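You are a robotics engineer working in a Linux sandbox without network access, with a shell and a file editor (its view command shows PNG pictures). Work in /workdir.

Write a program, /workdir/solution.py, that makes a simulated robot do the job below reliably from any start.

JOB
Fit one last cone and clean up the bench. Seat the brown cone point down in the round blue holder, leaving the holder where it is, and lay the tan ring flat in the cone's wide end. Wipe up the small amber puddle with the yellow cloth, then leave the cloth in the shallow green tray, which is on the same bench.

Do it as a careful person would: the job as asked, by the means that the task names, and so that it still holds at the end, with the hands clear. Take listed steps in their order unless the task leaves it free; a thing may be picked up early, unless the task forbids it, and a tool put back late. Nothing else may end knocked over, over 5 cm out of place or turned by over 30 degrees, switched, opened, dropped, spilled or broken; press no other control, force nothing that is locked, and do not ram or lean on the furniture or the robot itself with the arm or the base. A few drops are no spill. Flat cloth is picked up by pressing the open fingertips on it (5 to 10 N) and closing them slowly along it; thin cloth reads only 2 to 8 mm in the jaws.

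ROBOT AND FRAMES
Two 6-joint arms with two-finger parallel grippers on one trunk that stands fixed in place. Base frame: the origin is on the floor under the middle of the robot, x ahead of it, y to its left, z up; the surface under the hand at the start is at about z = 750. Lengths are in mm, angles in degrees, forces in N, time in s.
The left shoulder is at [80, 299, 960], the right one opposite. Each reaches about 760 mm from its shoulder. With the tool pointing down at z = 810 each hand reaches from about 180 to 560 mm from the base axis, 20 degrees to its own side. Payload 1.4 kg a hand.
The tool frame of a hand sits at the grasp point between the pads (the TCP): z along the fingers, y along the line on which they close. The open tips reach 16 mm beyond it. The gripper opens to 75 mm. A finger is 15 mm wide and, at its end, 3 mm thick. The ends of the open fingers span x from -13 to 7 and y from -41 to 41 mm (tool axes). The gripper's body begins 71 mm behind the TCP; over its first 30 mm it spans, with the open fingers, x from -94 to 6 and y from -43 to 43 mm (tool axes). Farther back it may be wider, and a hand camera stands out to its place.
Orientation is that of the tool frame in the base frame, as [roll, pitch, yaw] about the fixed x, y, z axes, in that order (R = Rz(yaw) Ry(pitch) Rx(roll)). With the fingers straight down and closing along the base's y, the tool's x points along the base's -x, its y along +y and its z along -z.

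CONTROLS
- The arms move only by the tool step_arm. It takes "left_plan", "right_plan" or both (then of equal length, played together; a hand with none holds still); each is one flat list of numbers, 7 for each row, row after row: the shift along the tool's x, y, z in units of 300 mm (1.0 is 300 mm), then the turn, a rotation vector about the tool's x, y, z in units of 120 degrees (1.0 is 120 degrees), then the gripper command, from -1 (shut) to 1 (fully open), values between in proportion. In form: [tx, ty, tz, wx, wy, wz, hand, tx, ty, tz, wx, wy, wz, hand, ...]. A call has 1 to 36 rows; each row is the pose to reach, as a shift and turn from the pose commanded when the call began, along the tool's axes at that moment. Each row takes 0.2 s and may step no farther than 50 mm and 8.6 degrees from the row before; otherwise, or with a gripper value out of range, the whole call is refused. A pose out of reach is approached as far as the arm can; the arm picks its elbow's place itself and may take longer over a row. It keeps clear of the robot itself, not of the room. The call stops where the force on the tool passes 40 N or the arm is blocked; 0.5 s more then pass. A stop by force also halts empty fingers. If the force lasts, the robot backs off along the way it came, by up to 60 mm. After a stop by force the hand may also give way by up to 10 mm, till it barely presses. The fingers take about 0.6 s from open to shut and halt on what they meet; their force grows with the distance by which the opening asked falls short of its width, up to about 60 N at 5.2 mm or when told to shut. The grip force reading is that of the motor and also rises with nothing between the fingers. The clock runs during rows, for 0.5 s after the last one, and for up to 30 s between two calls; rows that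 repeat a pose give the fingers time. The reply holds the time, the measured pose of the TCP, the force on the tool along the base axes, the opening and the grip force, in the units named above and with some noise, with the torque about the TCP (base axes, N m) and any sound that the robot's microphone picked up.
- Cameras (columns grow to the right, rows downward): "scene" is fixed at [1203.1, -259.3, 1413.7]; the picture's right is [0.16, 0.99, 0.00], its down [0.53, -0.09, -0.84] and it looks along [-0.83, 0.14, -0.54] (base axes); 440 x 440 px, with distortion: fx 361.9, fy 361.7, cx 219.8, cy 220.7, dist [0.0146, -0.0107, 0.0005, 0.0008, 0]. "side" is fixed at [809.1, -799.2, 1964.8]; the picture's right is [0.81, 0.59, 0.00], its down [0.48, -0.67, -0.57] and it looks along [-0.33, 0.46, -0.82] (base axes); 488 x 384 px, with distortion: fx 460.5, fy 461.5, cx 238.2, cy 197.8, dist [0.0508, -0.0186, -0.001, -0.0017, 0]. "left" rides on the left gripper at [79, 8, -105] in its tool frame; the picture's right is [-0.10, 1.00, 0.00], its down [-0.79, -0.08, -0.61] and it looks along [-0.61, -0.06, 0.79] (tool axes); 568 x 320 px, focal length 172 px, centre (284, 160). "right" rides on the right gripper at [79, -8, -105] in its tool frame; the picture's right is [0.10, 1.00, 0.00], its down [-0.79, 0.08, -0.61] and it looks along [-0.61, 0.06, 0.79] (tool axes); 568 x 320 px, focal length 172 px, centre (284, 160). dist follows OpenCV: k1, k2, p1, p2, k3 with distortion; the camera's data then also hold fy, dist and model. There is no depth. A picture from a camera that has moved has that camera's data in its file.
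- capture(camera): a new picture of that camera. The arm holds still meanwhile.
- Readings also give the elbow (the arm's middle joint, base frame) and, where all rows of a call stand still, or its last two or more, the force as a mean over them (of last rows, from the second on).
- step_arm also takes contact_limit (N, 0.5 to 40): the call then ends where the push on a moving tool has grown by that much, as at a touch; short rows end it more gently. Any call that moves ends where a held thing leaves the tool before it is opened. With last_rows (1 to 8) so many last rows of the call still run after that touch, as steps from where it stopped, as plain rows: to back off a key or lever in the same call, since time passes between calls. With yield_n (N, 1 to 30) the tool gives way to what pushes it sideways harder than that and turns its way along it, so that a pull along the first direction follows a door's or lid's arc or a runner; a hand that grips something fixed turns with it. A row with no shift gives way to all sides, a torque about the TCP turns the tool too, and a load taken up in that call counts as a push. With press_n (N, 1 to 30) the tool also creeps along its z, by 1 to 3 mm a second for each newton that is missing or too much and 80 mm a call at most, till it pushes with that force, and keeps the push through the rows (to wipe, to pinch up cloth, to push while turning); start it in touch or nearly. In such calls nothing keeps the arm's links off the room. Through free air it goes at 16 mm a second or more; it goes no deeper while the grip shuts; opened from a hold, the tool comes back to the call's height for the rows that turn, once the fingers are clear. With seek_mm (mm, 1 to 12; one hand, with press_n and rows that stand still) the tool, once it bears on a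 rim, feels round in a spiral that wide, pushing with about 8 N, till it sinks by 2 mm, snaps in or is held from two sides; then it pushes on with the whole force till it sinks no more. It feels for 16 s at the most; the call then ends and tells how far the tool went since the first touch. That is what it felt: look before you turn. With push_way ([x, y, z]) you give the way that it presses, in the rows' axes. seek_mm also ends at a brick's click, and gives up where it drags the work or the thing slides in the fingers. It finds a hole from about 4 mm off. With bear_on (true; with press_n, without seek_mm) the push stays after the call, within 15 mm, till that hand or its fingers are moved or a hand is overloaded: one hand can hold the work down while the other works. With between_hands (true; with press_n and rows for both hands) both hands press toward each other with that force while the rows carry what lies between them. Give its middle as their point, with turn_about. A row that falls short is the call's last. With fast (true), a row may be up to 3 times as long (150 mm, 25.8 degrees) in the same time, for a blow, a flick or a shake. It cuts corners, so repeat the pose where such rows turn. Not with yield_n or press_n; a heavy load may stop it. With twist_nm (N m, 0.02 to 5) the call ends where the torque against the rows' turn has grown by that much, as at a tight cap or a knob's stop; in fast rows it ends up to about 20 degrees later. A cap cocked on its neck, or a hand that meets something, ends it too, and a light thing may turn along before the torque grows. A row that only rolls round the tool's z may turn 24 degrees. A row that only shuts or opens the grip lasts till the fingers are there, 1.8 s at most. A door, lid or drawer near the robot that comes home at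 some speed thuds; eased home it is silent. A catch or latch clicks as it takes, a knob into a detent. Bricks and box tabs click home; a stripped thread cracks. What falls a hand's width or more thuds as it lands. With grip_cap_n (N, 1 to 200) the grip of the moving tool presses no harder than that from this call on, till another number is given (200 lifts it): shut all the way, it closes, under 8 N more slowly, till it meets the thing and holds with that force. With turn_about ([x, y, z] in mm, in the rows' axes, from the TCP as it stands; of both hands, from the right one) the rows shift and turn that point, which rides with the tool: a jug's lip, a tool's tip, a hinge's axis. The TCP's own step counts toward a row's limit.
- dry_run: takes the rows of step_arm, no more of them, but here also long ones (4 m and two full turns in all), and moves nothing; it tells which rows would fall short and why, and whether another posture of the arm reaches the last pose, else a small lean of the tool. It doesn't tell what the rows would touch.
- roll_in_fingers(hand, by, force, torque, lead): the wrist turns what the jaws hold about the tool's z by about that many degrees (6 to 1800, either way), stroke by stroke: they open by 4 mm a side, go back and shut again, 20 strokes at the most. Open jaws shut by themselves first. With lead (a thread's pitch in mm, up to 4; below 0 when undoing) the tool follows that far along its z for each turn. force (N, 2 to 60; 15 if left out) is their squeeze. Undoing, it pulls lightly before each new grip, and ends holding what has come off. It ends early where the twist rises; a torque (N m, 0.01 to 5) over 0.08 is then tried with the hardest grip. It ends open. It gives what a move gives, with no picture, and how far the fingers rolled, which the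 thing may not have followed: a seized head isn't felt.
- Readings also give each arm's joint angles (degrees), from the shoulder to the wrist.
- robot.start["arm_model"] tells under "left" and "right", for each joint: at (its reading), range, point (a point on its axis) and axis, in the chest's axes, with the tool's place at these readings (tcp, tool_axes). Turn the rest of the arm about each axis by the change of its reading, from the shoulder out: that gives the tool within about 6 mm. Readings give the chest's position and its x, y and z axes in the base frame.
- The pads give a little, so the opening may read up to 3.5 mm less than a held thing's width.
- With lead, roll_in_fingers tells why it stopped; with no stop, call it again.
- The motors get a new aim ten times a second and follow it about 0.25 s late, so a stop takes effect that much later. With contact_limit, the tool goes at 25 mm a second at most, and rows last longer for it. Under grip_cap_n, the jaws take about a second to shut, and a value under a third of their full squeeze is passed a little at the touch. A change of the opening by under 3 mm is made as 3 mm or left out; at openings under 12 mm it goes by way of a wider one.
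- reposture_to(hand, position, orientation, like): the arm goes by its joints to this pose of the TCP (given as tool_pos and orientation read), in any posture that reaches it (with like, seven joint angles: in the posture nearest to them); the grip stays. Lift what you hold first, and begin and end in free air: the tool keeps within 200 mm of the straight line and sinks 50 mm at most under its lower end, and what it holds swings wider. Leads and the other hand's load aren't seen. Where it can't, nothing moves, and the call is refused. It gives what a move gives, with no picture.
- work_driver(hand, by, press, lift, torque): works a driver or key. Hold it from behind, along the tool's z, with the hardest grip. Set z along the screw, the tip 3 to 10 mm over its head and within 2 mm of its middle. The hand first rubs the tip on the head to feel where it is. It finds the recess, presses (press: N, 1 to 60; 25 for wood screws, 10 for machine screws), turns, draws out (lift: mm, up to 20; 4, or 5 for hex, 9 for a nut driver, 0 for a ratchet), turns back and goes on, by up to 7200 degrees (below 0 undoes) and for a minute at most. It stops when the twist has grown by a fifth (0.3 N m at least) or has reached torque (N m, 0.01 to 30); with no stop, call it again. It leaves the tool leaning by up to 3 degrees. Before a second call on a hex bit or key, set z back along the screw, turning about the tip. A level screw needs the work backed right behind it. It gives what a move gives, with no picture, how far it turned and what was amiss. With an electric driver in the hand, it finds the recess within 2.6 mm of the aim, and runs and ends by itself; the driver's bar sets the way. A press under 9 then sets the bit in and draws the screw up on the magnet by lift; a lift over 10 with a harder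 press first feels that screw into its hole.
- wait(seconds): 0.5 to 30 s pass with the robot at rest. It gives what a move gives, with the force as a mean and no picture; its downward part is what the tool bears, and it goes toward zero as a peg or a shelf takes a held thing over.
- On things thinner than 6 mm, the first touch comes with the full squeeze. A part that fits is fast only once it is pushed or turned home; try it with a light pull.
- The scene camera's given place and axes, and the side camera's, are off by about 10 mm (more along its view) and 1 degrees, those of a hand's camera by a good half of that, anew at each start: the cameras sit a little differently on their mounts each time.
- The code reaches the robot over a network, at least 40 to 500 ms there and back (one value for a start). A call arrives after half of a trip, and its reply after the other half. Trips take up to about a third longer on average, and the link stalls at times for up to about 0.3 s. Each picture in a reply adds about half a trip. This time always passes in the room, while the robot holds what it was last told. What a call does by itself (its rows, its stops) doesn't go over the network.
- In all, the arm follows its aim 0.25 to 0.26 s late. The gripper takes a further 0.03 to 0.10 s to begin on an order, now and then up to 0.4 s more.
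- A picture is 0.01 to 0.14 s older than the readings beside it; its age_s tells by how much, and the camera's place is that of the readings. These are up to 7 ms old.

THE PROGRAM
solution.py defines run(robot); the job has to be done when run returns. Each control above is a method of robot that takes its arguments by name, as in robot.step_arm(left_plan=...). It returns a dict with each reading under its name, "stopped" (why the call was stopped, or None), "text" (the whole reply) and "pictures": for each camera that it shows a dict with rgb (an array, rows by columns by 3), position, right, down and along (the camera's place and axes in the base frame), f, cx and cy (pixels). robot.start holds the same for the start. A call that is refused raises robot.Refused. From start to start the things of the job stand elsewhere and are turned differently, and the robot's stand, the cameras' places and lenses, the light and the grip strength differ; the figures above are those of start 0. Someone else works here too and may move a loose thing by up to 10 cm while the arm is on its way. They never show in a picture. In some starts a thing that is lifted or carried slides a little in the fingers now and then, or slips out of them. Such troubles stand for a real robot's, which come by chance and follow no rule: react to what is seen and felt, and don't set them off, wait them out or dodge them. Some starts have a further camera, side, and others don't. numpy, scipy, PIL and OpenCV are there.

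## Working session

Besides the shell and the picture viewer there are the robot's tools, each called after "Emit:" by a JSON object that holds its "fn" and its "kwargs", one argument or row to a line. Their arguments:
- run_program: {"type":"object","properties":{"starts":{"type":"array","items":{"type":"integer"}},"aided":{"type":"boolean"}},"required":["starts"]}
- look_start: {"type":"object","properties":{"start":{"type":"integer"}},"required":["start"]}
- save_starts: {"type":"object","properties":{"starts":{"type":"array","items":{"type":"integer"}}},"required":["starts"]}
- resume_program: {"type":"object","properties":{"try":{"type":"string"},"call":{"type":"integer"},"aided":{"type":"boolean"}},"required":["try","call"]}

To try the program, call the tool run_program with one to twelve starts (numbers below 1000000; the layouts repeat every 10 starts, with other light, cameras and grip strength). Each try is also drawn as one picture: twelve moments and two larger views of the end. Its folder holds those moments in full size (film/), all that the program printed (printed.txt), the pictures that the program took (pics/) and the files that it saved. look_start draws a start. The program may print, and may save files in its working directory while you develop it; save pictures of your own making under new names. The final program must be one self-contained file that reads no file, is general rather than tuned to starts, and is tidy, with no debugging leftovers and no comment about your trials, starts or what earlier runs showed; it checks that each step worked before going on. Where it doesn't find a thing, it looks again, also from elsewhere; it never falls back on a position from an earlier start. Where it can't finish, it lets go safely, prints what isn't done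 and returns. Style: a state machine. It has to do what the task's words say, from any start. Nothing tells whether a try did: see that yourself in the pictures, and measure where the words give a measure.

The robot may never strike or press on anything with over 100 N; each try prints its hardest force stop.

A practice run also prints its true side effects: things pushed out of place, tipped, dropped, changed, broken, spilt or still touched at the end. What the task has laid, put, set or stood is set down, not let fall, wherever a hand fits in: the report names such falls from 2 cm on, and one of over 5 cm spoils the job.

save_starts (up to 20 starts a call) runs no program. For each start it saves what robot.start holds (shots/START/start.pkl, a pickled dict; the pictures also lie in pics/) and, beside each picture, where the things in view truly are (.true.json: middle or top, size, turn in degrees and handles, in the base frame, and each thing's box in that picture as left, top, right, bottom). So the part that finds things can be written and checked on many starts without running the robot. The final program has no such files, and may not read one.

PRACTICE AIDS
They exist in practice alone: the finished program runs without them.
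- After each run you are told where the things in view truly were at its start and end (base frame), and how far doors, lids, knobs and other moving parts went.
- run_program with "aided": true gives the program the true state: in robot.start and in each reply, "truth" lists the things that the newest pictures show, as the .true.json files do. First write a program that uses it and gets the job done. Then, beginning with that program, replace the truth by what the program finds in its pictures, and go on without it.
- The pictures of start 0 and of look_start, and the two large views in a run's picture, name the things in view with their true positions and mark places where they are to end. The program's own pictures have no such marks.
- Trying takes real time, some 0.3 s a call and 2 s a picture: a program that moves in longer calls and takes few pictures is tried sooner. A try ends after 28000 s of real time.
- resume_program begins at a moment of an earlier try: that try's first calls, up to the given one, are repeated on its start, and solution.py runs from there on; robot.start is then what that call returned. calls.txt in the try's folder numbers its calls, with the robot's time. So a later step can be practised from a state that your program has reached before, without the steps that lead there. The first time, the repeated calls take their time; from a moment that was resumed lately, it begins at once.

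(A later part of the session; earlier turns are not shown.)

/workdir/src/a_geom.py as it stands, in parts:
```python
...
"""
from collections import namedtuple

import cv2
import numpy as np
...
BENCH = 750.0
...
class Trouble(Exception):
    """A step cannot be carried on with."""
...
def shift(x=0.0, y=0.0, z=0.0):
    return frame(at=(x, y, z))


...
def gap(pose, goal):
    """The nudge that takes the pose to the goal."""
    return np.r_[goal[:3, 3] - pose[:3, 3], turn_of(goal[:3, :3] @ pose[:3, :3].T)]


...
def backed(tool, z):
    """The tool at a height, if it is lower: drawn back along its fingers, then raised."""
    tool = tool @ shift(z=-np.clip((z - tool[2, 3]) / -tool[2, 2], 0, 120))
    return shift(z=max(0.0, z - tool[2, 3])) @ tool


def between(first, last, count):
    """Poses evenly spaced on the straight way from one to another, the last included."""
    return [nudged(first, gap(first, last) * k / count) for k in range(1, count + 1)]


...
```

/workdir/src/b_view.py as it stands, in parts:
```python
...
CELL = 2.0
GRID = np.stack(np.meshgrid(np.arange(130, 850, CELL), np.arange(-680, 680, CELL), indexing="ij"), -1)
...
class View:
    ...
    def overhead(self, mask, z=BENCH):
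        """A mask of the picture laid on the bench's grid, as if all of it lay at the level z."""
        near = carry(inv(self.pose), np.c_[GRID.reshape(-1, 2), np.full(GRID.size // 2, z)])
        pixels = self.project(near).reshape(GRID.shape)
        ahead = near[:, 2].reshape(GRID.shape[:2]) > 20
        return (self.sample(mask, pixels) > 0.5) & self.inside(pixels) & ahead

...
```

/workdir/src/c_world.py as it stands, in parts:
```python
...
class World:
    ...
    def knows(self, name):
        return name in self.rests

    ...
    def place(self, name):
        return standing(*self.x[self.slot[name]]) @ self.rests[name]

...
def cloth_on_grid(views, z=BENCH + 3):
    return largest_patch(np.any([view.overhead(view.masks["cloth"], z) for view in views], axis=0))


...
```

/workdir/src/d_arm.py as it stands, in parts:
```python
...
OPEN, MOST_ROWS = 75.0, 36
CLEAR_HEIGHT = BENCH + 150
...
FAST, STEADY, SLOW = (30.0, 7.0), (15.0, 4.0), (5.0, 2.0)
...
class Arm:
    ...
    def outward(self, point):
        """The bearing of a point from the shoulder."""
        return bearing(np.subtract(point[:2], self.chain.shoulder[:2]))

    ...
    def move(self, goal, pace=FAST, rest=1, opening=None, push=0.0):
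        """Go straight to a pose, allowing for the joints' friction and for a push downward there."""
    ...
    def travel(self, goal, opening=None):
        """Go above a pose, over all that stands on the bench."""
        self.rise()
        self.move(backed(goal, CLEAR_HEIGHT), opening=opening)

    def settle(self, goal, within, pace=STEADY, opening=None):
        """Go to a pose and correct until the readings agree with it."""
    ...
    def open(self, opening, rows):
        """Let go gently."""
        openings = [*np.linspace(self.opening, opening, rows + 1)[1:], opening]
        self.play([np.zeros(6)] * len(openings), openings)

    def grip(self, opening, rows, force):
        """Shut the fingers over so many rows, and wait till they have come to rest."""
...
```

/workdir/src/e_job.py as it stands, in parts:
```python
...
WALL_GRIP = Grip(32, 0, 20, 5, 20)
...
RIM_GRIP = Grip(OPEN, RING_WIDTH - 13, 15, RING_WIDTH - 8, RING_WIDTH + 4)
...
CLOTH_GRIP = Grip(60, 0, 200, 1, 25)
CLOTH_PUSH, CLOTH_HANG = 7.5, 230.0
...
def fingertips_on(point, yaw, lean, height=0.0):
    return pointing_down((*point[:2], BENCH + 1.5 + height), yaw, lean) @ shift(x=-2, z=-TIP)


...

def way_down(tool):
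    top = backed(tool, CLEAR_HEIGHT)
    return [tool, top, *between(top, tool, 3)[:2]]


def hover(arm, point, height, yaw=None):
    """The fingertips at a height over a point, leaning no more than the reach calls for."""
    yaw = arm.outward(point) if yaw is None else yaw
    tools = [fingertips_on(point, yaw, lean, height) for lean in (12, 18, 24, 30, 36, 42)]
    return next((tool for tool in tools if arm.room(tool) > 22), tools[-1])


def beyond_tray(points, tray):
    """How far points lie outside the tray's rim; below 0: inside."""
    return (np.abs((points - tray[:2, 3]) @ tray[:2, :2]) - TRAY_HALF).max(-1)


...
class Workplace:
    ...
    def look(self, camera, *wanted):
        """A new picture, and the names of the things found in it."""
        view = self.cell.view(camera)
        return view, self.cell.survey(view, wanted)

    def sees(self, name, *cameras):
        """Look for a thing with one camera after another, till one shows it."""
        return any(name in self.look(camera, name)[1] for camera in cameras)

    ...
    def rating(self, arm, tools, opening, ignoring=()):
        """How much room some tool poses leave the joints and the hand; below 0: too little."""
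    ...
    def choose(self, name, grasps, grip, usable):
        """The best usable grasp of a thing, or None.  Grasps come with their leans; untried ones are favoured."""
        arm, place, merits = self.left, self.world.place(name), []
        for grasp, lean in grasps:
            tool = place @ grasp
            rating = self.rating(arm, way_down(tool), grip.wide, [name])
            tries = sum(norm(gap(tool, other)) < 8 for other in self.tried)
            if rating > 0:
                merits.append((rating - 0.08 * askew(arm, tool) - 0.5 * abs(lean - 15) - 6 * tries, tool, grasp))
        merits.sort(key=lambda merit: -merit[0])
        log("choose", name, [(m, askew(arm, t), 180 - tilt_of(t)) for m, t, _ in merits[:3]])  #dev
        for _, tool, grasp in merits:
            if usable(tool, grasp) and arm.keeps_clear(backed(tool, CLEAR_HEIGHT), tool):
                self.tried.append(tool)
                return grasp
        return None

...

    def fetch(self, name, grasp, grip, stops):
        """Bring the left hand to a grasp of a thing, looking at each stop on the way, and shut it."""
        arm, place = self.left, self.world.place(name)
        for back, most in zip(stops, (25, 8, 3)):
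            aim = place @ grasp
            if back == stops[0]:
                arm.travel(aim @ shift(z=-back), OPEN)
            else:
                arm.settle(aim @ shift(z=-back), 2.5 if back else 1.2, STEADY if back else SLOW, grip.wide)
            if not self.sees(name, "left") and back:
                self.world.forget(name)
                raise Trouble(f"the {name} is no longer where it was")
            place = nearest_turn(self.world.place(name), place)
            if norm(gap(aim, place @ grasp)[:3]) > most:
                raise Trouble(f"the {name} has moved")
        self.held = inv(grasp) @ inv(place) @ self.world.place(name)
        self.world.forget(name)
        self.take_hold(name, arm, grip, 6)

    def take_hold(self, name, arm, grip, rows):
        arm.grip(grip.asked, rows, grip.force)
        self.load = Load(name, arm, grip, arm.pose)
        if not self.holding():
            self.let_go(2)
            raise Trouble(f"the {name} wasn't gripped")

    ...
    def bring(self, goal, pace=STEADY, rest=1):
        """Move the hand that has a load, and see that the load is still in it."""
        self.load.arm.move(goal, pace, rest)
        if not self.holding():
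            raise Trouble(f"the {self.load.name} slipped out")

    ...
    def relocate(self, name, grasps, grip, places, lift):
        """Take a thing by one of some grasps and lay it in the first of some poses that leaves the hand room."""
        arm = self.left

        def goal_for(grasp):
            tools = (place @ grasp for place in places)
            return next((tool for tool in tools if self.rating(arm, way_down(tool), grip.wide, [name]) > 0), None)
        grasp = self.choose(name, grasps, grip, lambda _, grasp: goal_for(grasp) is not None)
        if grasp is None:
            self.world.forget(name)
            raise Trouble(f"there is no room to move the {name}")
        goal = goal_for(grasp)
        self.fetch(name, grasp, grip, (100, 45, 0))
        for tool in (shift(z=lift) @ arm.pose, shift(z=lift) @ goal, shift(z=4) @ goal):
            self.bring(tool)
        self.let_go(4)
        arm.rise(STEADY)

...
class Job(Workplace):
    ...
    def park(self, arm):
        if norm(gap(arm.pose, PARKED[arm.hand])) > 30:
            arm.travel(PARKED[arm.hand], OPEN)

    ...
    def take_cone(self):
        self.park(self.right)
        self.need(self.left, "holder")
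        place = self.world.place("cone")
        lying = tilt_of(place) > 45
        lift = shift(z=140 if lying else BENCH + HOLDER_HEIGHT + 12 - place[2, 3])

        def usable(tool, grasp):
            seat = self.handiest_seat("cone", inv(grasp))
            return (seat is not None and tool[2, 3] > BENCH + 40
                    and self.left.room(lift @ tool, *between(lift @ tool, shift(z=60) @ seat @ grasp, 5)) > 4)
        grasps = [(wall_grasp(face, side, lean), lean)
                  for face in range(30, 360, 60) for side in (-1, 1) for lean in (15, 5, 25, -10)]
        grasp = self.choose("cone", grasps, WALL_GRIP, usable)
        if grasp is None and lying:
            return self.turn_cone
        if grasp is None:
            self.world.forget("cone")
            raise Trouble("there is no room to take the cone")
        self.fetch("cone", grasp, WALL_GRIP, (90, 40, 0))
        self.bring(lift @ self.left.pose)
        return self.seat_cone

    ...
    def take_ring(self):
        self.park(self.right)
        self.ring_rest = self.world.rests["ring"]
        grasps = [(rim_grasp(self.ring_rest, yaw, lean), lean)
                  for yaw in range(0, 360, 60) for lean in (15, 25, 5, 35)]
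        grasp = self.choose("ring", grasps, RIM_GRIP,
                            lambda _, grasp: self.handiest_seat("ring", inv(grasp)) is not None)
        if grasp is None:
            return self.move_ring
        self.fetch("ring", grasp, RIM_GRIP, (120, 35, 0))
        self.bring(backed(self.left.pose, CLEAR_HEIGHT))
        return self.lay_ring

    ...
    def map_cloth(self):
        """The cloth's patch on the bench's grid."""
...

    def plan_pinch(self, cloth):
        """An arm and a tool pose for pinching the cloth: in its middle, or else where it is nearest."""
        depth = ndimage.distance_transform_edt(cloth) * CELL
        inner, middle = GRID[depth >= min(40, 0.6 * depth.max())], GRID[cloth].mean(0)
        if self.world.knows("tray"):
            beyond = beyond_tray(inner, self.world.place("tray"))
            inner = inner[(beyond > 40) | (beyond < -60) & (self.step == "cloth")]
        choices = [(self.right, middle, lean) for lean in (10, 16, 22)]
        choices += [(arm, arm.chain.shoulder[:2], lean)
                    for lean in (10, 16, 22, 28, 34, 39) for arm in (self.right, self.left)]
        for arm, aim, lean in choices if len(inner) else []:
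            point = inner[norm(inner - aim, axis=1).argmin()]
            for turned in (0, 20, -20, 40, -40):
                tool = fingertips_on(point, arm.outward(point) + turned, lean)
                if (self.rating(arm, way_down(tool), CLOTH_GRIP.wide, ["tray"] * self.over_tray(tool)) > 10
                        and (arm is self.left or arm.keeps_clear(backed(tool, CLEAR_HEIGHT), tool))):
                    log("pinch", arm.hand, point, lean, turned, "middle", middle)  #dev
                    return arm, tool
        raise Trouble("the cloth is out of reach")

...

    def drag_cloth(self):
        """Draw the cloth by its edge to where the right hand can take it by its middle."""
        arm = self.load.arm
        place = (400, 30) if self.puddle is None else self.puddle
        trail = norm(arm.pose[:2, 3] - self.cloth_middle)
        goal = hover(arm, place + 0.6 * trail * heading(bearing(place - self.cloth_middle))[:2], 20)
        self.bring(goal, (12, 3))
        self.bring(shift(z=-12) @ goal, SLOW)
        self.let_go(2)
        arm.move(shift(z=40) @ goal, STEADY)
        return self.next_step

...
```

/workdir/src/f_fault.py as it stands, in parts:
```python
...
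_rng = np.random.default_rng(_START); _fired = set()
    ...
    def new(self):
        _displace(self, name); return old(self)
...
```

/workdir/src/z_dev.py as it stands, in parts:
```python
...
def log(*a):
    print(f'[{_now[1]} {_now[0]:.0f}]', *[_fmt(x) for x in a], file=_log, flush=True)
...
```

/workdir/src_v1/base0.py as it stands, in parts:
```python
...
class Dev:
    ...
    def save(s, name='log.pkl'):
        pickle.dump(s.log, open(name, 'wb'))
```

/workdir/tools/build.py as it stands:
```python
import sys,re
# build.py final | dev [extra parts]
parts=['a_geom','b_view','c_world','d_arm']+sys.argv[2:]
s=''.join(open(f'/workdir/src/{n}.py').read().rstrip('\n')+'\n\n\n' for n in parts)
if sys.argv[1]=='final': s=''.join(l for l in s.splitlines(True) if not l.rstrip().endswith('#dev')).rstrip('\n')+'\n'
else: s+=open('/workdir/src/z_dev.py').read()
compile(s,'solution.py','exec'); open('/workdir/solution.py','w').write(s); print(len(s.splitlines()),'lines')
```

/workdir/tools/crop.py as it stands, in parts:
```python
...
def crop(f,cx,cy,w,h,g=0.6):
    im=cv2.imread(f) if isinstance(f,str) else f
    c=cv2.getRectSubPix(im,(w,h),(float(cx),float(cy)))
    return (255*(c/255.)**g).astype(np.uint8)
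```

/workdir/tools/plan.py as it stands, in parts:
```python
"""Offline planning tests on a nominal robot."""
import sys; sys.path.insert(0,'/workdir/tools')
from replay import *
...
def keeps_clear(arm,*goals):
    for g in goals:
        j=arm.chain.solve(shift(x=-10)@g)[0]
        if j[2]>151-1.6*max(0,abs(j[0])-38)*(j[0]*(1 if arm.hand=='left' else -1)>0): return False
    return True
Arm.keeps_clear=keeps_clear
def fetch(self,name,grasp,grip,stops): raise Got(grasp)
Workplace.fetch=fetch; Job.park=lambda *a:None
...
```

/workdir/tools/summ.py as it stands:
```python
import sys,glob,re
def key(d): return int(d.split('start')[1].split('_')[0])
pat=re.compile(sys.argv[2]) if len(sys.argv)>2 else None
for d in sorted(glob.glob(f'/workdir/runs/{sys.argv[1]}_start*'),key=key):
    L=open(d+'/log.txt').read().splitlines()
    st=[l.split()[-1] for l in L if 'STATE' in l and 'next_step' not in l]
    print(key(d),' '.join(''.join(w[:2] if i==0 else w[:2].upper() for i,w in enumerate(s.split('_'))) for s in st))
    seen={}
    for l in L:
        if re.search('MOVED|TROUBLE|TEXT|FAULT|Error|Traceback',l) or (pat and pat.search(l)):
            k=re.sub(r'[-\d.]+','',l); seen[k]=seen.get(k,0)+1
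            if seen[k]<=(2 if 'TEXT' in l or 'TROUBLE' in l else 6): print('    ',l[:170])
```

Emit:
{"fn": "run_program", "kwargs": {
  "starts": [15005,15006,15013,15027,6001,6012,7003,8004,8016],
  "aided": true
}}

```text
start 15005: the program ran to its end; ended at 132 s after 83 calls; force stops 0; side effects: none; picture: runs/023_start15005/film.png
truly, at the start (base frame, mm): brown cone middle [379.0, 177.0, 799.0], turned -106.0 degrees; blue cone holder top [500.0, 190.0, 755.0], turned -90.0 degrees; tan ring middle [430.0, 336.0, 758.0], turned -57.0 degrees; yellow wiping cloth middle [658.0, -50.0, 751.0], its own corners [[553.0, 48.0, 751.0], [557.0, -149.0, 751.0], [756.0, -145.0, 751.0], [751.0, 52.0, 752.0]], 100% lying open; green packing tray middle [468.0, -343.0, 775.0], turned 11.0 degrees; cone holder middle [500.0, 190.0, 776.0], turned -90.0 degrees; glue bottle middle [620.0, 350.0, 804.0], turned -80.0 degrees
truly, at the end (base frame, mm): brown cone middle [500.0, 190.0, 804.0], turned -90.0 degrees; blue cone holder top [500.0, 190.0, 755.0], turned -90.0 degrees; tan ring middle [500.0, 189.0, 846.0], turned -150.0 degrees; yellow wiping cloth middle [658.0, -50.0, 751.0], its own corners [[553.0, 48.0, 751.0], [557.0, -149.0, 751.0], [756.0, -145.0, 751.0], [751.0, 52.0, 752.0]], 100% lying open; green packing tray middle [468.0, -343.0, 775.0], turned 11.0 degrees; cone holder middle [500.0, 190.0, 776.0], turned -90.0 degrees; glue bottle middle [620.0, 350.0, 804.0], turned -80.0 degrees
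lay_ring: the ring slipped out
The job is done.

start 15006: the program ran to its end; ended at 123 s after 70 calls; force stops 0; side effects: none; picture: runs/023_start15006/film.png
truly, at the start (base frame, mm): brown cone middle [334.0, 109.0, 799.0], turned -73.0 degrees; blue cone holder top [450.0, 190.0, 755.0], turned -90.0 degrees; tan ring middle [392.0, 303.0, 758.0], turned 39.0 degrees; yellow wiping cloth middle [608.0, -50.0, 751.0], its own corners [[503.0, 48.0, 751.0], [507.0, -149.0, 751.0], [706.0, -145.0, 751.0], [701.0, 52.0, 752.0]], 100% lying open; green packing tray middle [383.0, -397.0, 775.0], turned 6.0 degrees; cone holder middle [450.0, 190.0, 776.0], turned -90.0 degrees; glue bottle middle [570.0, 350.0, 804.0], turned -80.0 degrees
truly, at the end (base frame, mm): brown cone middle [450.0, 190.0, 804.0], turned -90.0 degrees; blue cone holder top [450.0, 190.0, 755.0], turned -90.0 degrees; tan ring middle [450.0, 190.0, 845.0], turned -30.0 degrees; yellow wiping cloth middle [608.0, -50.0, 751.0], its own corners [[503.0, 48.0, 751.0], [507.0, -149.0, 751.0], [706.0, -145.0, 751.0], [701.0, 52.0, 752.0]], 100% lying open; green packing tray middle [383.0, -397.0, 775.0], turned 6.0 degrees; cone holder middle [450.0, 190.0, 776.0], turned -90.0 degrees; glue bottle middle [570.0, 350.0, 804.0], turned -80.0 degrees
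lay_ring: the ring slipped out
The job is done.

start 15013: the program ran to its end; ended at 107 s after 67 calls; force stops 0; side effects: none; picture: runs/023_start15013/film.png
truly, at the start (base frame, mm): brown cone middle [260.0, 190.0, 799.0], turned -90.0 degrees; blue cone holder top [400.0, 290.0, 755.0], turned -90.0 degrees; tan ring middle [300.0, 379.0, 758.0], turned 39.0 degrees; yellow wiping cloth middle [558.0, 50.0, 751.0], its own corners [[453.0, 148.0, 751.0], [457.0, -49.0, 751.0], [656.0, -45.0, 751.0], [651.0, 152.0, 752.0]], 100% lying open; green packing tray middle [372.0, -301.0, 775.0], turned 29.0 degrees; cone holder middle [400.0, 290.0, 776.0], turned -90.0 degrees; glue bottle middle [520.0, 450.0, 804.0], turned -80.0 degrees; glue bottle cap middle [660.0, 455.0, 845.0], turned -100.0 degrees; glue bottle middle [660.0, 455.0, 804.0], turned -100.0 degrees; bench scale tare button middle [614.0, -205.0, 769.0], slid to -0.0 (shut 0.0, open 2.0)
truly, at the end (base frame, mm): brown cone middle [400.0, 290.0, 804.0], turned -90.0 degrees; blue cone holder top [400.0, 290.0, 755.0], turned -90.0 degrees; tan ring middle [400.0, 290.0, 858.0], turned 30.0 degrees; yellow wiping cloth middle [558.0, 50.0, 751.0], its own corners [[453.0, 148.0, 751.0], [457.0, -49.0, 751.0], [656.0, -45.0, 751.0], [651.0, 152.0, 752.0]], 100% lying open; green packing tray middle [372.0, -301.0, 775.0], turned 29.0 degrees; cone holder middle [400.0, 290.0, 776.0], turned -90.0 degrees; glue bottle middle [520.0, 450.0, 804.0], turned -80.0 degrees; bench scale tare button middle [614.0, -205.0, 769.0], slid to -0.0 (shut 0.0, open 2.0); glue bottle cap middle [660.0, 455.0, 845.0], turned -100.0 degrees
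truly, parts that move: bench scale tare button slides from 0 (shut) to 2 (open) mm: -0 at the start, -0 to -0 on the way, -0 at the end
lay_ring: the ring slipped out
The job is done.

start 15027: the program ran to its end; ended at 154 s after 88 calls; force stops 0; side effects: none; picture: runs/023_start15027/film.png
truly, at the start (base frame, mm): brown cone middle [331.0, 116.0, 799.0], turned -161.0 degrees; blue cone holder top [450.0, 190.0, 755.0], turned -90.0 degrees; tan ring middle [355.0, 244.0, 758.0], turned 157.0 degrees; yellow wiping cloth middle [608.0, -50.0, 751.0], its own corners [[503.0, 48.0, 751.0], [507.0, -149.0, 751.0], [706.0, -145.0, 751.0], [701.0, 52.0, 752.0]], 100% lying open; green packing tray middle [389.0, -353.0, 775.0], turned 36.0 degrees; cone holder middle [450.0, 190.0, 776.0], turned -90.0 degrees; glue bottle middle [570.0, 350.0, 804.0], turned -80.0 degrees
truly, at the end (base frame, mm): brown cone middle [451.0, 191.0, 804.0], turned -150.0 degrees; blue cone holder top [451.0, 191.0, 755.0], turned -90.0 degrees; tan ring middle [451.0, 191.0, 845.0], turned 150.0 degrees; yellow wiping cloth middle [608.0, -50.0, 751.0], its own corners [[503.0, 48.0, 751.0], [507.0, -149.0, 751.0], [706.0, -145.0, 751.0], [701.0, 52.0, 752.0]], 100% lying open; green packing tray middle [389.0, -353.0, 775.0], turned 36.0 degrees; cone holder middle [451.0, 191.0, 776.0], turned -90.0 degrees; glue bottle middle [570.0, 350.0, 804.0], turned -80.0 degrees
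lay_ring: the ring slipped out
The job is done.

start 6001: the program ran to its end; ended at 200 s after 95 calls; force stops 0; side effects: none; picture: runs/023_start6001/film.png
truly, at the start (base frame, mm): brown cone middle [351.0, 191.0, 799.0], turned 154.0 degrees; blue cone holder top [500.0, 240.0, 755.0], turned -90.0 degrees; tan ring middle [448.0, 342.0, 758.0], turned -174.0 degrees; yellow wiping cloth middle [658.0, 0.0, 751.0], its own corners [[553.0, 98.0, 751.0], [557.0, -99.0, 751.0], [756.0, -95.0, 751.0], [751.0, 102.0, 752.0]], 100% lying open; green packing tray middle [413.0, -237.0, 775.0], turned 0.0 degrees; cone holder middle [500.0, 240.0, 776.0], turned -90.0 degrees
truly, at the end (base frame, mm): brown cone middle [500.0, 240.0, 804.0], turned 150.0 degrees; blue cone holder top [500.0, 240.0, 755.0], turned -90.0 degrees; tan ring middle [448.0, 342.0, 758.0], turned -174.0 degrees; yellow wiping cloth middle [421.0, -275.0, 768.0], its own corners [[429.0, -233.0, 755.0], [385.0, -272.0, 756.0], [485.0, -222.0, 758.0], [472.0, -229.0, 757.0]], 28% lying open; green packing tray middle [413.0, -237.0, 775.0], turned 0.0 degrees; cone holder middle [500.0, 240.0, 776.0], turned -90.0 degrees; glue bottle middle [620.0, 400.0, 804.0], turned -80.0 degrees
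truly, parts that move: bench scale tare button slides from 0 (shut) to 2 (open) mm: -0 at the start, -0 to -0 on the way, -0 at the end
drag_cloth: the cloth slipped out
Not done: the ring is not lying in the cone

start 6012: the program ran to its end; ended at 190 s after 100 calls; force stops 0; side effects: none; picture: runs/023_start6012/film.png
truly, at the start (base frame, mm): brown cone middle [354.0, 215.0, 799.0], turned 0.0 degrees; blue cone holder top [450.0, 290.0, 755.0], turned -90.0 degrees; tan ring middle [354.0, 403.0, 758.0], turned 1.0 degrees; yellow wiping cloth middle [608.0, 50.0, 751.0], its own corners [[503.0, 148.0, 751.0], [507.0, -49.0, 751.0], [706.0, -45.0, 751.0], [701.0, 152.0, 752.0]], 100% lying open; green packing tray middle [406.0, -289.0, 775.0], turned 99.0 degrees; cone holder middle [450.0, 290.0, 776.0], turned -90.0 degrees; glue bottle middle [570.0, 450.0, 804.0], turned -80.0 degrees
truly, at the end (base frame, mm): brown cone middle [450.0, 290.0, 804.0], turned 30.0 degrees; blue cone holder top [450.0, 290.0, 755.0], turned -90.0 degrees; tan ring middle [354.0, 403.0, 758.0], turned 1.0 degrees; yellow wiping cloth middle [370.0, -287.0, 767.0], its own corners [[422.0, -269.0, 755.0], [368.0, -344.0, 755.0], [447.0, -307.0, 757.0], [428.0, -282.0, 756.0]], 25% lying open; green packing tray middle [406.0, -289.0, 775.0], turned 99.0 degrees; cone holder middle [450.0, 290.0, 776.0], turned -90.0 degrees; glue bottle middle [570.0, 450.0, 804.0], turned -80.0 degrees
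truly, parts that move: bench scale tare button slides from 0 (shut) to 2 (open) mm: -0 at the start, -0 to -0 on the way, -0 at the end
drag_cloth: the cloth slipped out
Not done: the ring is not lying in the cone

start 7003: the program ran to its end; ended at 171 s after 97 calls; force stops 0; side effects: none; picture: runs/023_start7003/film.png
truly, at the start (base frame, mm): brown cone middle [260.0, 190.0, 799.0], turned -90.0 degrees; blue cone holder top [400.0, 290.0, 755.0], turned -90.0 degrees; tan ring middle [300.0, 379.0, 758.0], turned 39.0 degrees; yellow wiping cloth middle [558.0, 50.0, 751.0], its own corners [[453.0, 148.0, 751.0], [457.0, -49.0, 751.0], [656.0, -45.0, 751.0], [651.0, 152.0, 752.0]], 100% lying open; green packing tray middle [372.0, -301.0, 775.0], turned 29.0 degrees; cone holder middle [400.0, 290.0, 776.0], turned -90.0 degrees; glue bottle middle [520.0, 450.0, 804.0], turned -80.0 degrees; glue bottle cap middle [660.0, 455.0, 845.0], turned -100.0 degrees; bench scale tare button middle [614.0, -205.0, 769.0], slid to -0.0 (shut 0.0, open 2.0)
truly, at the end (base frame, mm): brown cone middle [400.0, 290.0, 804.0], turned -30.0 degrees; blue cone holder top [400.0, 290.0, 755.0], turned -90.0 degrees; tan ring middle [300.0, 379.0, 758.0], turned 39.0 degrees; yellow wiping cloth middle [357.0, -268.0, 767.0], its own corners [[344.0, -209.0, 770.0], [310.0, -351.0, 759.0], [418.0, -307.0, 755.0], [405.0, -255.0, 755.0]], 29% lying open; green packing tray middle [372.0, -301.0, 775.0], turned 29.0 degrees; cone holder middle [400.0, 290.0, 776.0], turned -90.0 degrees; glue bottle middle [520.0, 450.0, 804.0], turned -80.0 degrees; bench scale tare button middle [614.0, -205.0, 769.0], slid to -0.0 (shut 0.0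, open 2.0); glue bottle cap middle [660.0, 455.0, 845.0], turned -100.0 degrees
truly, parts that move: bench scale tare button slides from 0 (shut) to 2 (open) mm: -0 at the start, -0 to -0 on the way, -0 at the end
wipe: the cloth slipped out
Not done: the ring is not lying in the cone

start 8004: the program ran to its end; ended at 180 s after 105 calls; force stops 0; side effects: none; picture: runs/023_start8004/film.png
truly, at the start (base frame, mm): brown cone middle [329.0, 122.0, 799.0], turned 6.0 degrees; blue cone holder top [450.0, 190.0, 755.0], turned -90.0 degrees; tan ring middle [335.0, 227.0, 758.0], turned -113.0 degrees; yellow wiping cloth middle [608.0, -50.0, 751.0], its own corners [[503.0, 48.0, 751.0], [507.0, -149.0, 751.0], [706.0, -145.0, 751.0], [701.0, 52.0, 752.0]], 100% lying open; green packing tray middle [385.0, -405.0, 775.0], turned 84.0 degrees; cone holder middle [450.0, 190.0, 776.0], turned -90.0 degrees; glue bottle middle [570.0, 350.0, 804.0], turned -80.0 degrees
truly, at the end (base frame, mm): brown cone middle [451.0, 191.0, 804.0], turned 30.0 degrees; blue cone holder top [451.0, 191.0, 755.0], turned -90.0 degrees; tan ring middle [335.0, 227.0, 758.0], turned -113.0 degrees; yellow wiping cloth middle [414.0, -244.0, 764.0], its own corners [[494.0, -242.0, 752.0], [327.0, -195.0, 751.0], [407.0, -281.0, 796.0], [485.0, -260.0, 758.0]], 26% lying open; green packing tray middle [385.0, -405.0, 775.0], turned 84.0 degrees; cone holder middle [451.0, 191.0, 776.0], turned -90.0 degrees; glue bottle middle [570.0, 350.0, 804.0], turned -80.0 degrees
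truly, parts that move: bench scale tare button slides from 0 (shut) to 2 (open) mm: -0 at the start, -0 to -0 on the way, -0 at the end
stow_cloth: the cloth slipped out
take_cloth: the cloth is out of reach
take_cloth: the cloth is out of reach
take_cloth: the cloth is out of reach
take_cloth: the cloth is out of reach
take_cloth: the cloth is out of reach
take_cloth: the cloth is out of reach
take_cloth: the cloth is out of reach
take_cloth: the cloth is out of reach
take_cloth: the cloth is out of reach
Not done: the ring is not lying in the cone; the cloth is not in the tray

start 8016: the program ran to its end; ended at 313 s after 143 calls; force stops 0; side effects: none; picture: runs/023_start8016/film.png
truly, at the start (base frame, mm): brown cone middle [334.0, 109.0, 799.0], turned -73.0 degrees; blue cone holder top [450.0, 190.0, 755.0], turned -90.0 degrees; tan ring middle [392.0, 303.0, 758.0], turned 39.0 degrees; yellow wiping cloth middle [608.0, -50.0, 751.0], its own corners [[503.0, 48.0, 751.0], [507.0, -149.0, 751.0], [706.0, -145.0, 751.0], [701.0, 52.0, 752.0]], 100% lying open; green packing tray middle [383.0, -397.0, 775.0], turned 6.0 degrees; cone holder middle [450.0, 190.0, 776.0], turned -90.0 degrees; glue bottle middle [570.0, 350.0, 804.0], turned -80.0 degrees
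truly, at the end (base frame, mm): brown cone middle [450.0, 190.0, 804.0], turned -90.0 degrees; blue cone holder top [450.0, 190.0, 755.0], turned -90.0 degrees; tan ring middle [392.0, 303.0, 758.0], turned 39.0 degrees; yellow wiping cloth middle [417.0, -240.0, 785.0], its own corners [[461.0, -237.0, 776.0], [390.0, -214.0, 751.0], [358.0, -282.0, 766.0], [509.0, -249.0, 801.0]], 25% lying open; green packing tray middle [383.0, -397.0, 775.0], turned 6.0 degrees; cone holder middle [450.0, 190.0, 776.0], turned -90.0 degrees; glue bottle middle [570.0, 350.0, 804.0], turned -80.0 degrees
truly, parts that move: bench scale tare button slides from 0 (shut) to 2 (open) mm: -0 at the start, -0 to -0 on the way, -0 at the end
stow_cloth: the cloth slipped out
take_cloth: the cloth has moved
take_cloth: the cloth has moved
take_cloth: the cloth has moved
take_cloth: the cloth has moved
take_cloth: the cloth has moved
take_cloth: the cloth has moved
take_cloth: the cloth has moved
take_cloth: the cloth has moved
take_cloth: the cloth has moved
Not done: the ring is not lying in the cone; the cloth is not in the tray
```

```bash
cd /workdir; python3 tools/summ.py 023 | cut -c1-200 | grep -v "^ .*TROUBLE the cloth is out\|TEXT heard"; for r in 8004 8016; do grep -n "cloth \|pinch" runs/023_start$r/log.txt | grep -v TRUE | tail -8 | cut -c1-150; done; python3 -c "
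from PIL import Image
import glob
c=Image.new('RGB',(1136+440,760))
for k,r in enumerate(('8004','8016')):
    fs=sorted(glob.glob(f'runs/023_start{r}/pics/*right.png'))
    c.paste(Image.open(fs[-1]),(0,380*k)); c.paste(Image.open(fs[-2]),(568,380*k))
    c.paste(Image.open(sorted(glob.glob(f'runs/023_start{r}/pics/*scene.png'))[-1]).crop((0,60,220,250)).resize((440,380)),(1136,380*k))
c.save('view/a.png')"
```

```text
6001 be taCO seCO chCO taCL drCL re taCL drCL taCL wi chWI stCL chCL wi
     [36 68] FAULT 6 drop
     [41 79] TROUBLE the cloth slipped out
6012 be taCO seCO chCO taCL drCL re taCL drCL taCL wi chWI stCL chCL wi
     [28 45] MOVED? tray [133.0 23.3 -0.3] 0.69 0.46
     [41 72] FAULT 6 drop
     [46 82] TROUBLE the cloth slipped out
     [70 127] MOVED? tray [119.7 20.0 -0.0] 0.7 0.41
7003 be taCO seCO chCO taCL drCL taCL wi re taCL wi chWI stCL chCL wi
     [58 96] FAULT 7 drop
     [63 105] TROUBLE the cloth slipped out
8004 be taCO seCO chCO taCL drCL taCL wi chWI stCL re taCL re taCL re taCL re taCL re taCL re taCL re taCL re taCL re taCL re wi
     [63 120] FAULT 8 drop
     [68 133] TROUBLE the cloth slipped out
8016 be taCO seCO chCO taCL drCL taCL wi chWI stCL re taCL re taCL re taCL re taCL re taCL re taCL re taCL re taCL re taCL re wi
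     [0 0] MOVED? ring [14.3 3.1 -10.5] 0.74 0.78
     [0 0] MOVED? ring [12.6 -5.4 1.4] 0.86 0.8
     [0 0] MOVED? tray [34.0 -12.5 -89.4] 0.87 0.98
     [0 0] MOVED? ring [-15.7 -10.6 -5.1] 0.82 0.83
     [66 123] FAULT 8 drop
     [71 137] TROUBLE the cloth slipped out
     [78 151] TROUBLE the cloth has moved
     [86 171] TROUBLE the cloth has moved
15005 be taCO seCO chCO taRI laRI re fiRI taRI moRI fiRI taRI laRI chRI wi
     [36 54] FAULT 15 drop
     [40 64] TROUBLE the ring slipped out
15006 be taCO seCO chCO taRI laRI re fiRI taRI laRI chRI wi
     [37 63] FAULT 15 drop
     [41 75] TROUBLE the ring slipped out
15013 be taCO seCO chCO taRI laRI re fiRI taRI laRI chRI wi
     [36 55] FAULT 15 drop
     [40 66] TROUBLE the ring slipped out
15027 be taCO seCO chCO taRI laRI re fiRI taRI moRI fiRI taRI laRI chRI wi
     [35 63] FAULT 15 drop
     [39 74] TROUBLE the ring slipped out
     [43 80]    TEXT left hand out of reach, approached as far as the arm can: row 7 (row 7: the arm would meet the robot's body; short by 28.0 mm and 2.0 degrees)
     [57 104]    TEXT left hand out of reach, approached as far as the arm can: row 4 (row 4: the arm would meet the robot's body; short by 4.0 mm and 0.0 degrees)
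     [59 104]    TEXT left hand would fall short: row 1, 2 (row 1: the arm would meet the robot's body; short by 84.0 mm and 56.0 degrees; another posture of the arm reaches t
170:[92 159] cloth 11720 [422.8 -253.5]
172:[92 159] TROUBLE the cloth is out of reach
181:[96 164] cloth 11760 [422.7 -253.5]
183:[96 164] TROUBLE the cloth is out of reach
192:[100 169] cloth 11720 [422.6 -253.3]
194:[100 169] TROUBLE the cloth is out of reach
203:[104 174] cloth 11776 [422.9 -253.6]
205:[104 174] TROUBLE the cloth is out of reach
269:[131 276] cloth 20516 [409.7 -271.3]
271:[131 276] pinch left [366.0 -248.0] 34 0 middle [409.7 -271.3]
275:[134 288] cloth now [40.3 -30.6]
276:[134 288] TROUBLE the cloth has moved
288:[139 296] cloth 20540 [409.7 -271.3]
290:[139 296] pinch left [366.0 -248.0] 34 0 middle [409.7 -271.3]
294:[142 307] cloth now [38.4 -28.3]
295:[142 307] TROUBLE the cloth has moved
```

View /workdir/view/a.png

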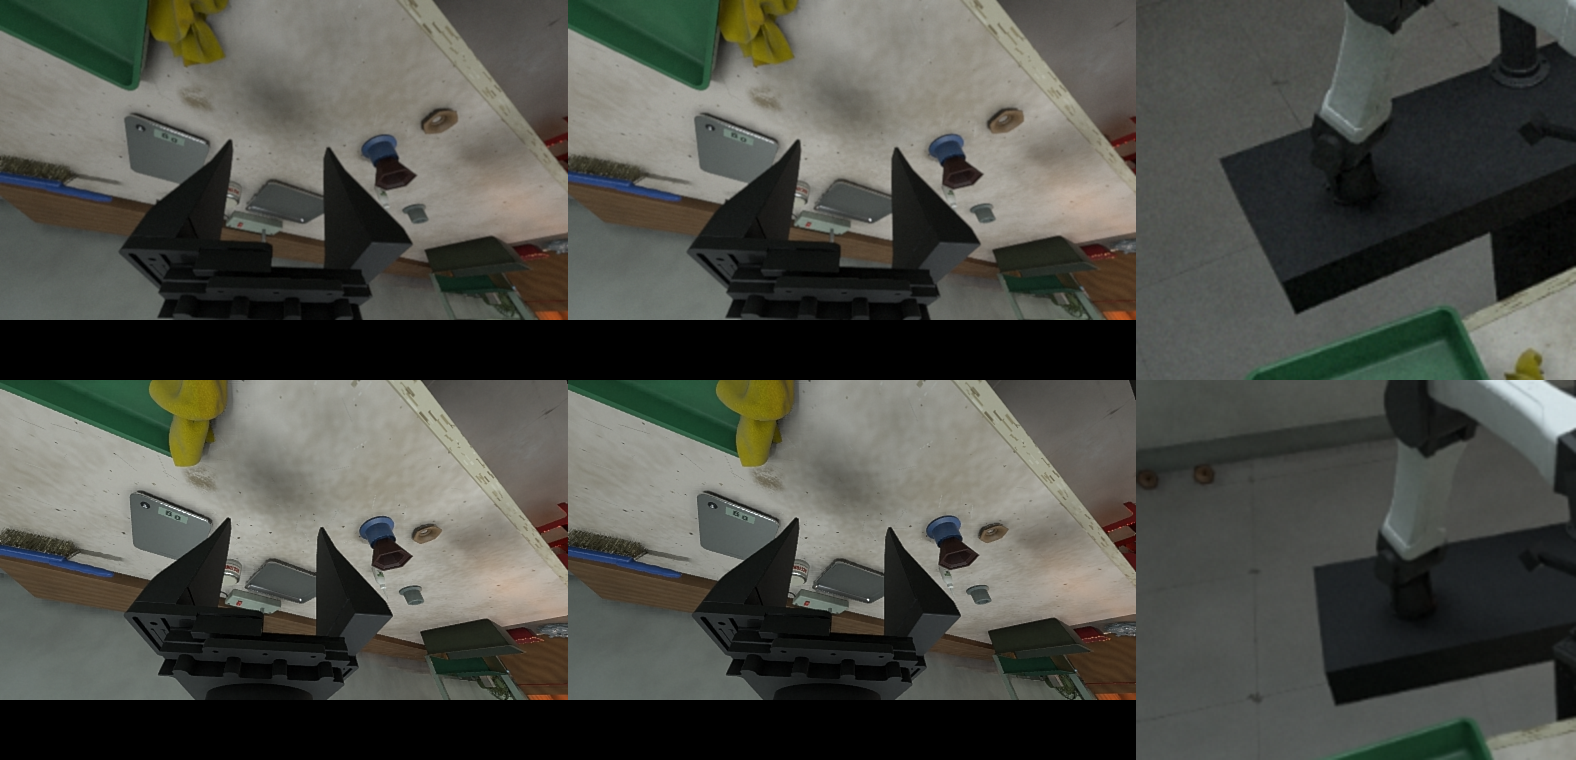

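```bash
cd /workdir; grep -h "\] cloth [0-9]" runs/017*/log.txt runs/023_start{6,7}*/log.txt | awk '{print $4}' | tr '\n' ' '; echo; grep -h "pinch" runs/017*/log.txt runs/023_start{6,7}*/log.txt | cut -d' ' -f4- | tr '\n' ';'; echo;  grep -h "cloth now" runs/017*/log.txt | cut -d' ' -f5- | tr '\n' ' '
```

```text
40592 32736 40116 31780 40336 34592 40244 33416 40400 25336 40416 21600 40268 18708 39868 25144 40060 34380 24908 40228 34200 40028 35184 22664 40324 33772 21124 40316 31632 20672 
left [550.0 112.0] 16 0 middle [612.7 52.2];right [422.0 102.0] 16 0 middle [422.8 102.9];left [598.0 58.0] 28 0 middle [659.4 -1.4];right [476.0 44.0] 16 0 middle [476.0 44.5];left [548.0 112.0] 16 0 middle [609.2 51.0];right [418.0 104.0] 16 0 middle [418.4 103.1];left [494.0 110.0] 10 0 middle [555.9 49.0];right [376.0 102.0] 10 0 middle [376.4 102.4];right [556.0 -110.0] 16 0 middle [615.3 -50.3];right [424.0 -2.0] 10 0 middle [423.2 -2.4];right [606.0 -112.0] 28 -40 middle [664.3 -52.3];right [468.0 22.0] 16 0 middle [467.4 22.7];right [550.0 -108.0] 16 0 middle [607.9 -48.6];right [422.0 0.0] 10 0 middle [422.4 -0.5];right [548.0 -112.0] 16 0 middle [605.0 -53.4];right [416.0 -16.0] 10 0 middle [416.2 -15.7];left [600.0 108.0] 22 0 middle [661.2 46.3];left [408.0 114.0] 10 0 middle [476.0 105.4];right [476.0 86.0] 22 0 middle [475.6 85.3];left [550.0 106.0] 16 0 middle [609.9 45.9];right [420.0 102.0] 16 0 middle [419.2 102.7];left [600.0 60.0] 28 0 middle [661.1 -1.2];left [508.0 52.0] 10 0 middle [572.1 33.5];right [464.0 48.0] 16 0 middle [463.3 48.7];left [546.0 108.0] 16 0 middle [607.2 47.7];left [452.0 106.0] 10 0 middle [514.3 80.5];right [412.0 90.0] 16 0 middle [411.5 90.4];left [492.0 110.0] 10 0 middle [554.5 49.8];right [372.0 106.0] 10 0 middle [372.7 106.3];right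 [360.0 108.0] 10 0 middle [359.5 107.9];
[-0.1 -0.9] [0.1 -0.6] [2.2 -2.5] [-1.1 0.7] [-0.7 -2.4] [-2.1 -1.0] [1.7 -2.6] [0.1 2.7] [0.2 -2.3] [0.8 -1.6] [1.5 5.7] [-2.5 6.8] [1.3 -2.3] [1.7 -1.2] [2.2 3.8] [0.7 2.6] [-1.0 -1.5] [-1.7 -1.7] [3.9 -3.5] [2.4 -1.2] [4.4 -2.3] [4.8 -0.5] [3.1 2.8] [2.0 2.1] [-1.7 0.4] [-3.4 -0.0] [3.0 -1.3] [-1.1 3.5] [-0.6 -0.4] [-3.1 -1.5] [4.4 -2.4] [-0.2 2.0] [-2.7 -1.9] [-3.1 -0.5] [1.8 -1.7] [0.9 -1.8] [1.2 -1.7] [-0.4 -0.0] [-0.6 -1.0] [-0.1 -0.4] [4.6 1.5] [1.3 2.3] 
```

```bash
cd /workdir; cat > /tmp/e3.py <<'E'
import sys; sys.path.insert(0,'/workdir/tools'); from ed import sub
s=open('/workdir/src/e_job.py').read()
a=s.index('    def plan_pinch(self'); b=s.index('    def drag_cloth(self')
s=s[:a]+'''    def pinches(self, cloth):
        """Arm, point, turn, lean and the room wanted: for the cloth's middle, for its near side, for anywhere on it."""
        depth = ndimage.distance_transform_edt(cloth) * CELL
        inner, middle = GRID[depth >= min(40, 0.6 * depth.max())], GRID[cloth].mean(0)
        arms = (self.right, self.left) if middle[1] > -170 else (self.right,)
        choices = [(self.right, middle, lean) for lean in (10, 16, 22)]
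        choices += [(arm, arm.chain.shoulder[:2], lean) for lean in (10, 16, 22, 28, 34, 39) for arm in arms]
        for (arm, aim, lean), turned in product(choices, (0, 20, -20, 40, -40)):
            yield arm, inner[norm(inner - aim, axis=1).argmin()], turned, lean, 10
        points, depth = GRID[::6, ::6].reshape(-1, 2), depth[::6, ::6].ravel()
        for k in np.argsort(-depth)[:min(80, (depth > 6).sum())]:
            for arm, turned, lean in product(arms, (0, 30, -30, 60, -60, 90, -90), (10, 25, 39)):
                yield arm, points[k], turned, lean, 2

    def plan_pinch(self, cloth):
        """An arm and a tool pose for pinching the cloth."""
        for arm, point, turned, lean, room in self.pinches(cloth):
            tool = fingertips_on(point, arm.outward(point) + turned, lean)
            if (sum(norm(gap(tool, other)[:2]) < 15 for other in self.tried) < 2
                    and self.rating(arm, way_down(tool), CLOTH_GRIP.wide, ["tray"] * self.inside_tray(tool)) > room
                    and arm.keeps_clear(above(tool), tool)):
                log("pinch", arm.hand, point, lean, turned, "middle", GRID[cloth].mean(0))  #dev
                self.tried.append(tool)
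                return arm, tool
        raise Trouble("the cloth is out of reach")

    def inside_tray(self, tool):
        return self.world.knows("tray") and bool(beyond_tray(tool[:2, 3], self.world.place("tray")) < -60)

    def take_cloth(self):
        cloth = self.map_cloth()
        arm, tool = self.plan_pinch(cloth)
        middle, under = GRID[cloth].mean(0), norm(GRID - tool[:2, 3], axis=2) < 12
        stays = self.cloth_middle is not None and norm(middle - self.cloth_middle) < 10
        self.cloth_middle = middle
        if arm is self.left:
            self.park(self.right)
        arm.travel(tool, CLOTH_GRIP.wide)
        for stop in (None, tool @ shift(z=-40)):
            if stop is not None:
                arm.move(stop, STEADY)
            view = self.look(arm.hand)[0]
            now = cloth & ~view.overhead(view.bare, BENCH + 3) | cloth_on_grid([view])
            log("cloth now", GRID[now].mean(0) - middle, now[under].mean())  #dev
            if not now[under].any() or not stays and norm(GRID[now].mean(0) - middle) > 30:
                raise Trouble("the cloth has moved")
        arm.settle(shift(z=8) @ tool, 3)
        arm.move(tool, SLOW, rest=2, push=CLOTH_PUSH)
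        self.take_hold("cloth", arm, CLOTH_GRIP, 8)
        self.bring(shift(z=20) @ tool, SLOW)
        if self.inside_tray(tool):
            self.bring(hover(arm, tool[:2, 3], CLOTH_HANG))
        elif self.step == "puddle" and norm(tool[:2, 3] - middle) > 45:
            return self.drag_cloth
        return self.next_step

'''+s[b:]
open('/workdir/src/e_job.py','w').write(s)
sub('a_geom','from collections import namedtuple\n','from collections import namedtuple\nfrom itertools import product\n')
sub('e_job','''def way_down(tool):
    top = backed(tool, CLEAR_HEIGHT)
    return [tool, top, *between(top, tool, 3)[:2]]''','''def above(tool):
    """Where the hand's way down to a grasp begins."""
    return backed(tool, max(CLEAR_HEIGHT, tool[2, 3] + 85))


def way_down(tool):
    return [tool, above(tool), *between(above(tool), tool, 3)[:2]]''')
sub('e_job','arm.keeps_clear(backed(tool, CLEAR_HEIGHT), tool)','arm.keeps_clear(above(tool), tool)')
sub('e_job','''    def fetch(self, name, grasp, grip, stops):''','''    def fetch(self, name, grasp, grip):''')
sub('e_job','''        for back, most in zip(stops, (25, 8, 3)):
            aim = place @ grasp
            if back == stops[0]:
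                arm.travel(aim @ shift(z=-back), OPEN)
            else:
                arm.settle(aim @ shift(z=-back), 2.5 if back else 1.2, STEADY if back else SLOW, grip.wide)
            if not self.sees(name, "left") and back:''','''        for stop, most in (("above", 25), ("near", 8), ("there", 3)):
            aim = place @ grasp
            if stop == "above":
                arm.travel(above(aim), OPEN)
            elif stop == "near":
                arm.settle(aim @ shift(z=-40), 2.5, STEADY, grip.wide)
            else:
                arm.settle(aim, 1.2, SLOW)
            if not self.sees(name, "left") and stop != "there":''')
sub('e_job','self.fetch(name, grasp, grip, (100, 45, 0))','self.fetch(name, grasp, grip)')
sub('e_job','self.fetch("cone", grasp, WALL_GRIP, (90, 40, 0))','self.fetch("cone", grasp, WALL_GRIP)')
sub('e_job','''self.fetch("ring", grasp, RIM_GRIP, (120, 35, 0))
        self.bring(backed(self.left.pose, CLEAR_HEIGHT))''','''self.fetch("ring", grasp, RIM_GRIP)
        self.bring(above(self.left.pose))''')
E
python3 /tmp/e3.py; grep -n "over_tray" src/e_job.py; sed -i 's/def fetch(self,name,grasp,grip,stops)/def fetch(self,name,grasp,grip)/' tools/plan.py; python3 tools/build.py dev e_job f_fault; grep -n "def next_step" -A22 src/e_job.py
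```

```text
1805 lines
298:    def next_step(self):
299-        """Go on with the first step that is neither done nor given up."""
300-        if not self.world.knows("cone"):
301-            self.done -= {"cone", "ring"}
302-        steps = [step for step in STEPS if step not in self.done and self.tries[step] < MOST_TRIES]
303-        if "cone" not in self.done:
304-            steps = [step for step in steps if step != "ring"]
305-        if self.load and not (steps and self.load.grip is GRIP_FOR[steps[0]]):
306-            return self.put_back
307-        if not steps:
308-            return self.withdraw
309-        self.step = steps[0]
310-        self.tries[self.step] += 1
311-        if self.load:
312-            return {"cone": self.seat_cone, "ring": self.lay_ring,
313-                    "puddle": self.wipe, "cloth": self.stow_cloth}[self.step]
314-        if self.step == "cone":
315-            return self.take_cone if self.world.knows("cone") else self.find_cone
316-        if self.step == "ring":
317-            return self.take_ring if self.world.knows("ring") else self.find_ring
318-        return self.find_puddle if self.step == "puddle" and self.puddle is None else self.take_cloth
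319-
320-    def recover(self):
```

```bash
cd /workdir; cat > /tmp/e2.py <<'E'
import sys; sys.path.insert(0,'/workdir/tools'); from ed import sub
sub('f_fault','''    if who[0] == 'stow_cloth' and _CODE == 8: part = _rng.uniform(0.2, 0.7)''','''    if who[0] == 'stow_cloth' and _CODE == 8: part = _rng.uniform(0.2, 0.7)
    if who[0] == 'check_wipe' and _CODE == 18 and rest: part = 1.0''')
sub('f_fault','if _CODE in (6, 7, 8):','if _CODE in (6, 7, 8, 18):')
E
python3 /tmp/e2.py; python3 tools/build.py dev e_job f_fault
```

```text
1806 lines
```

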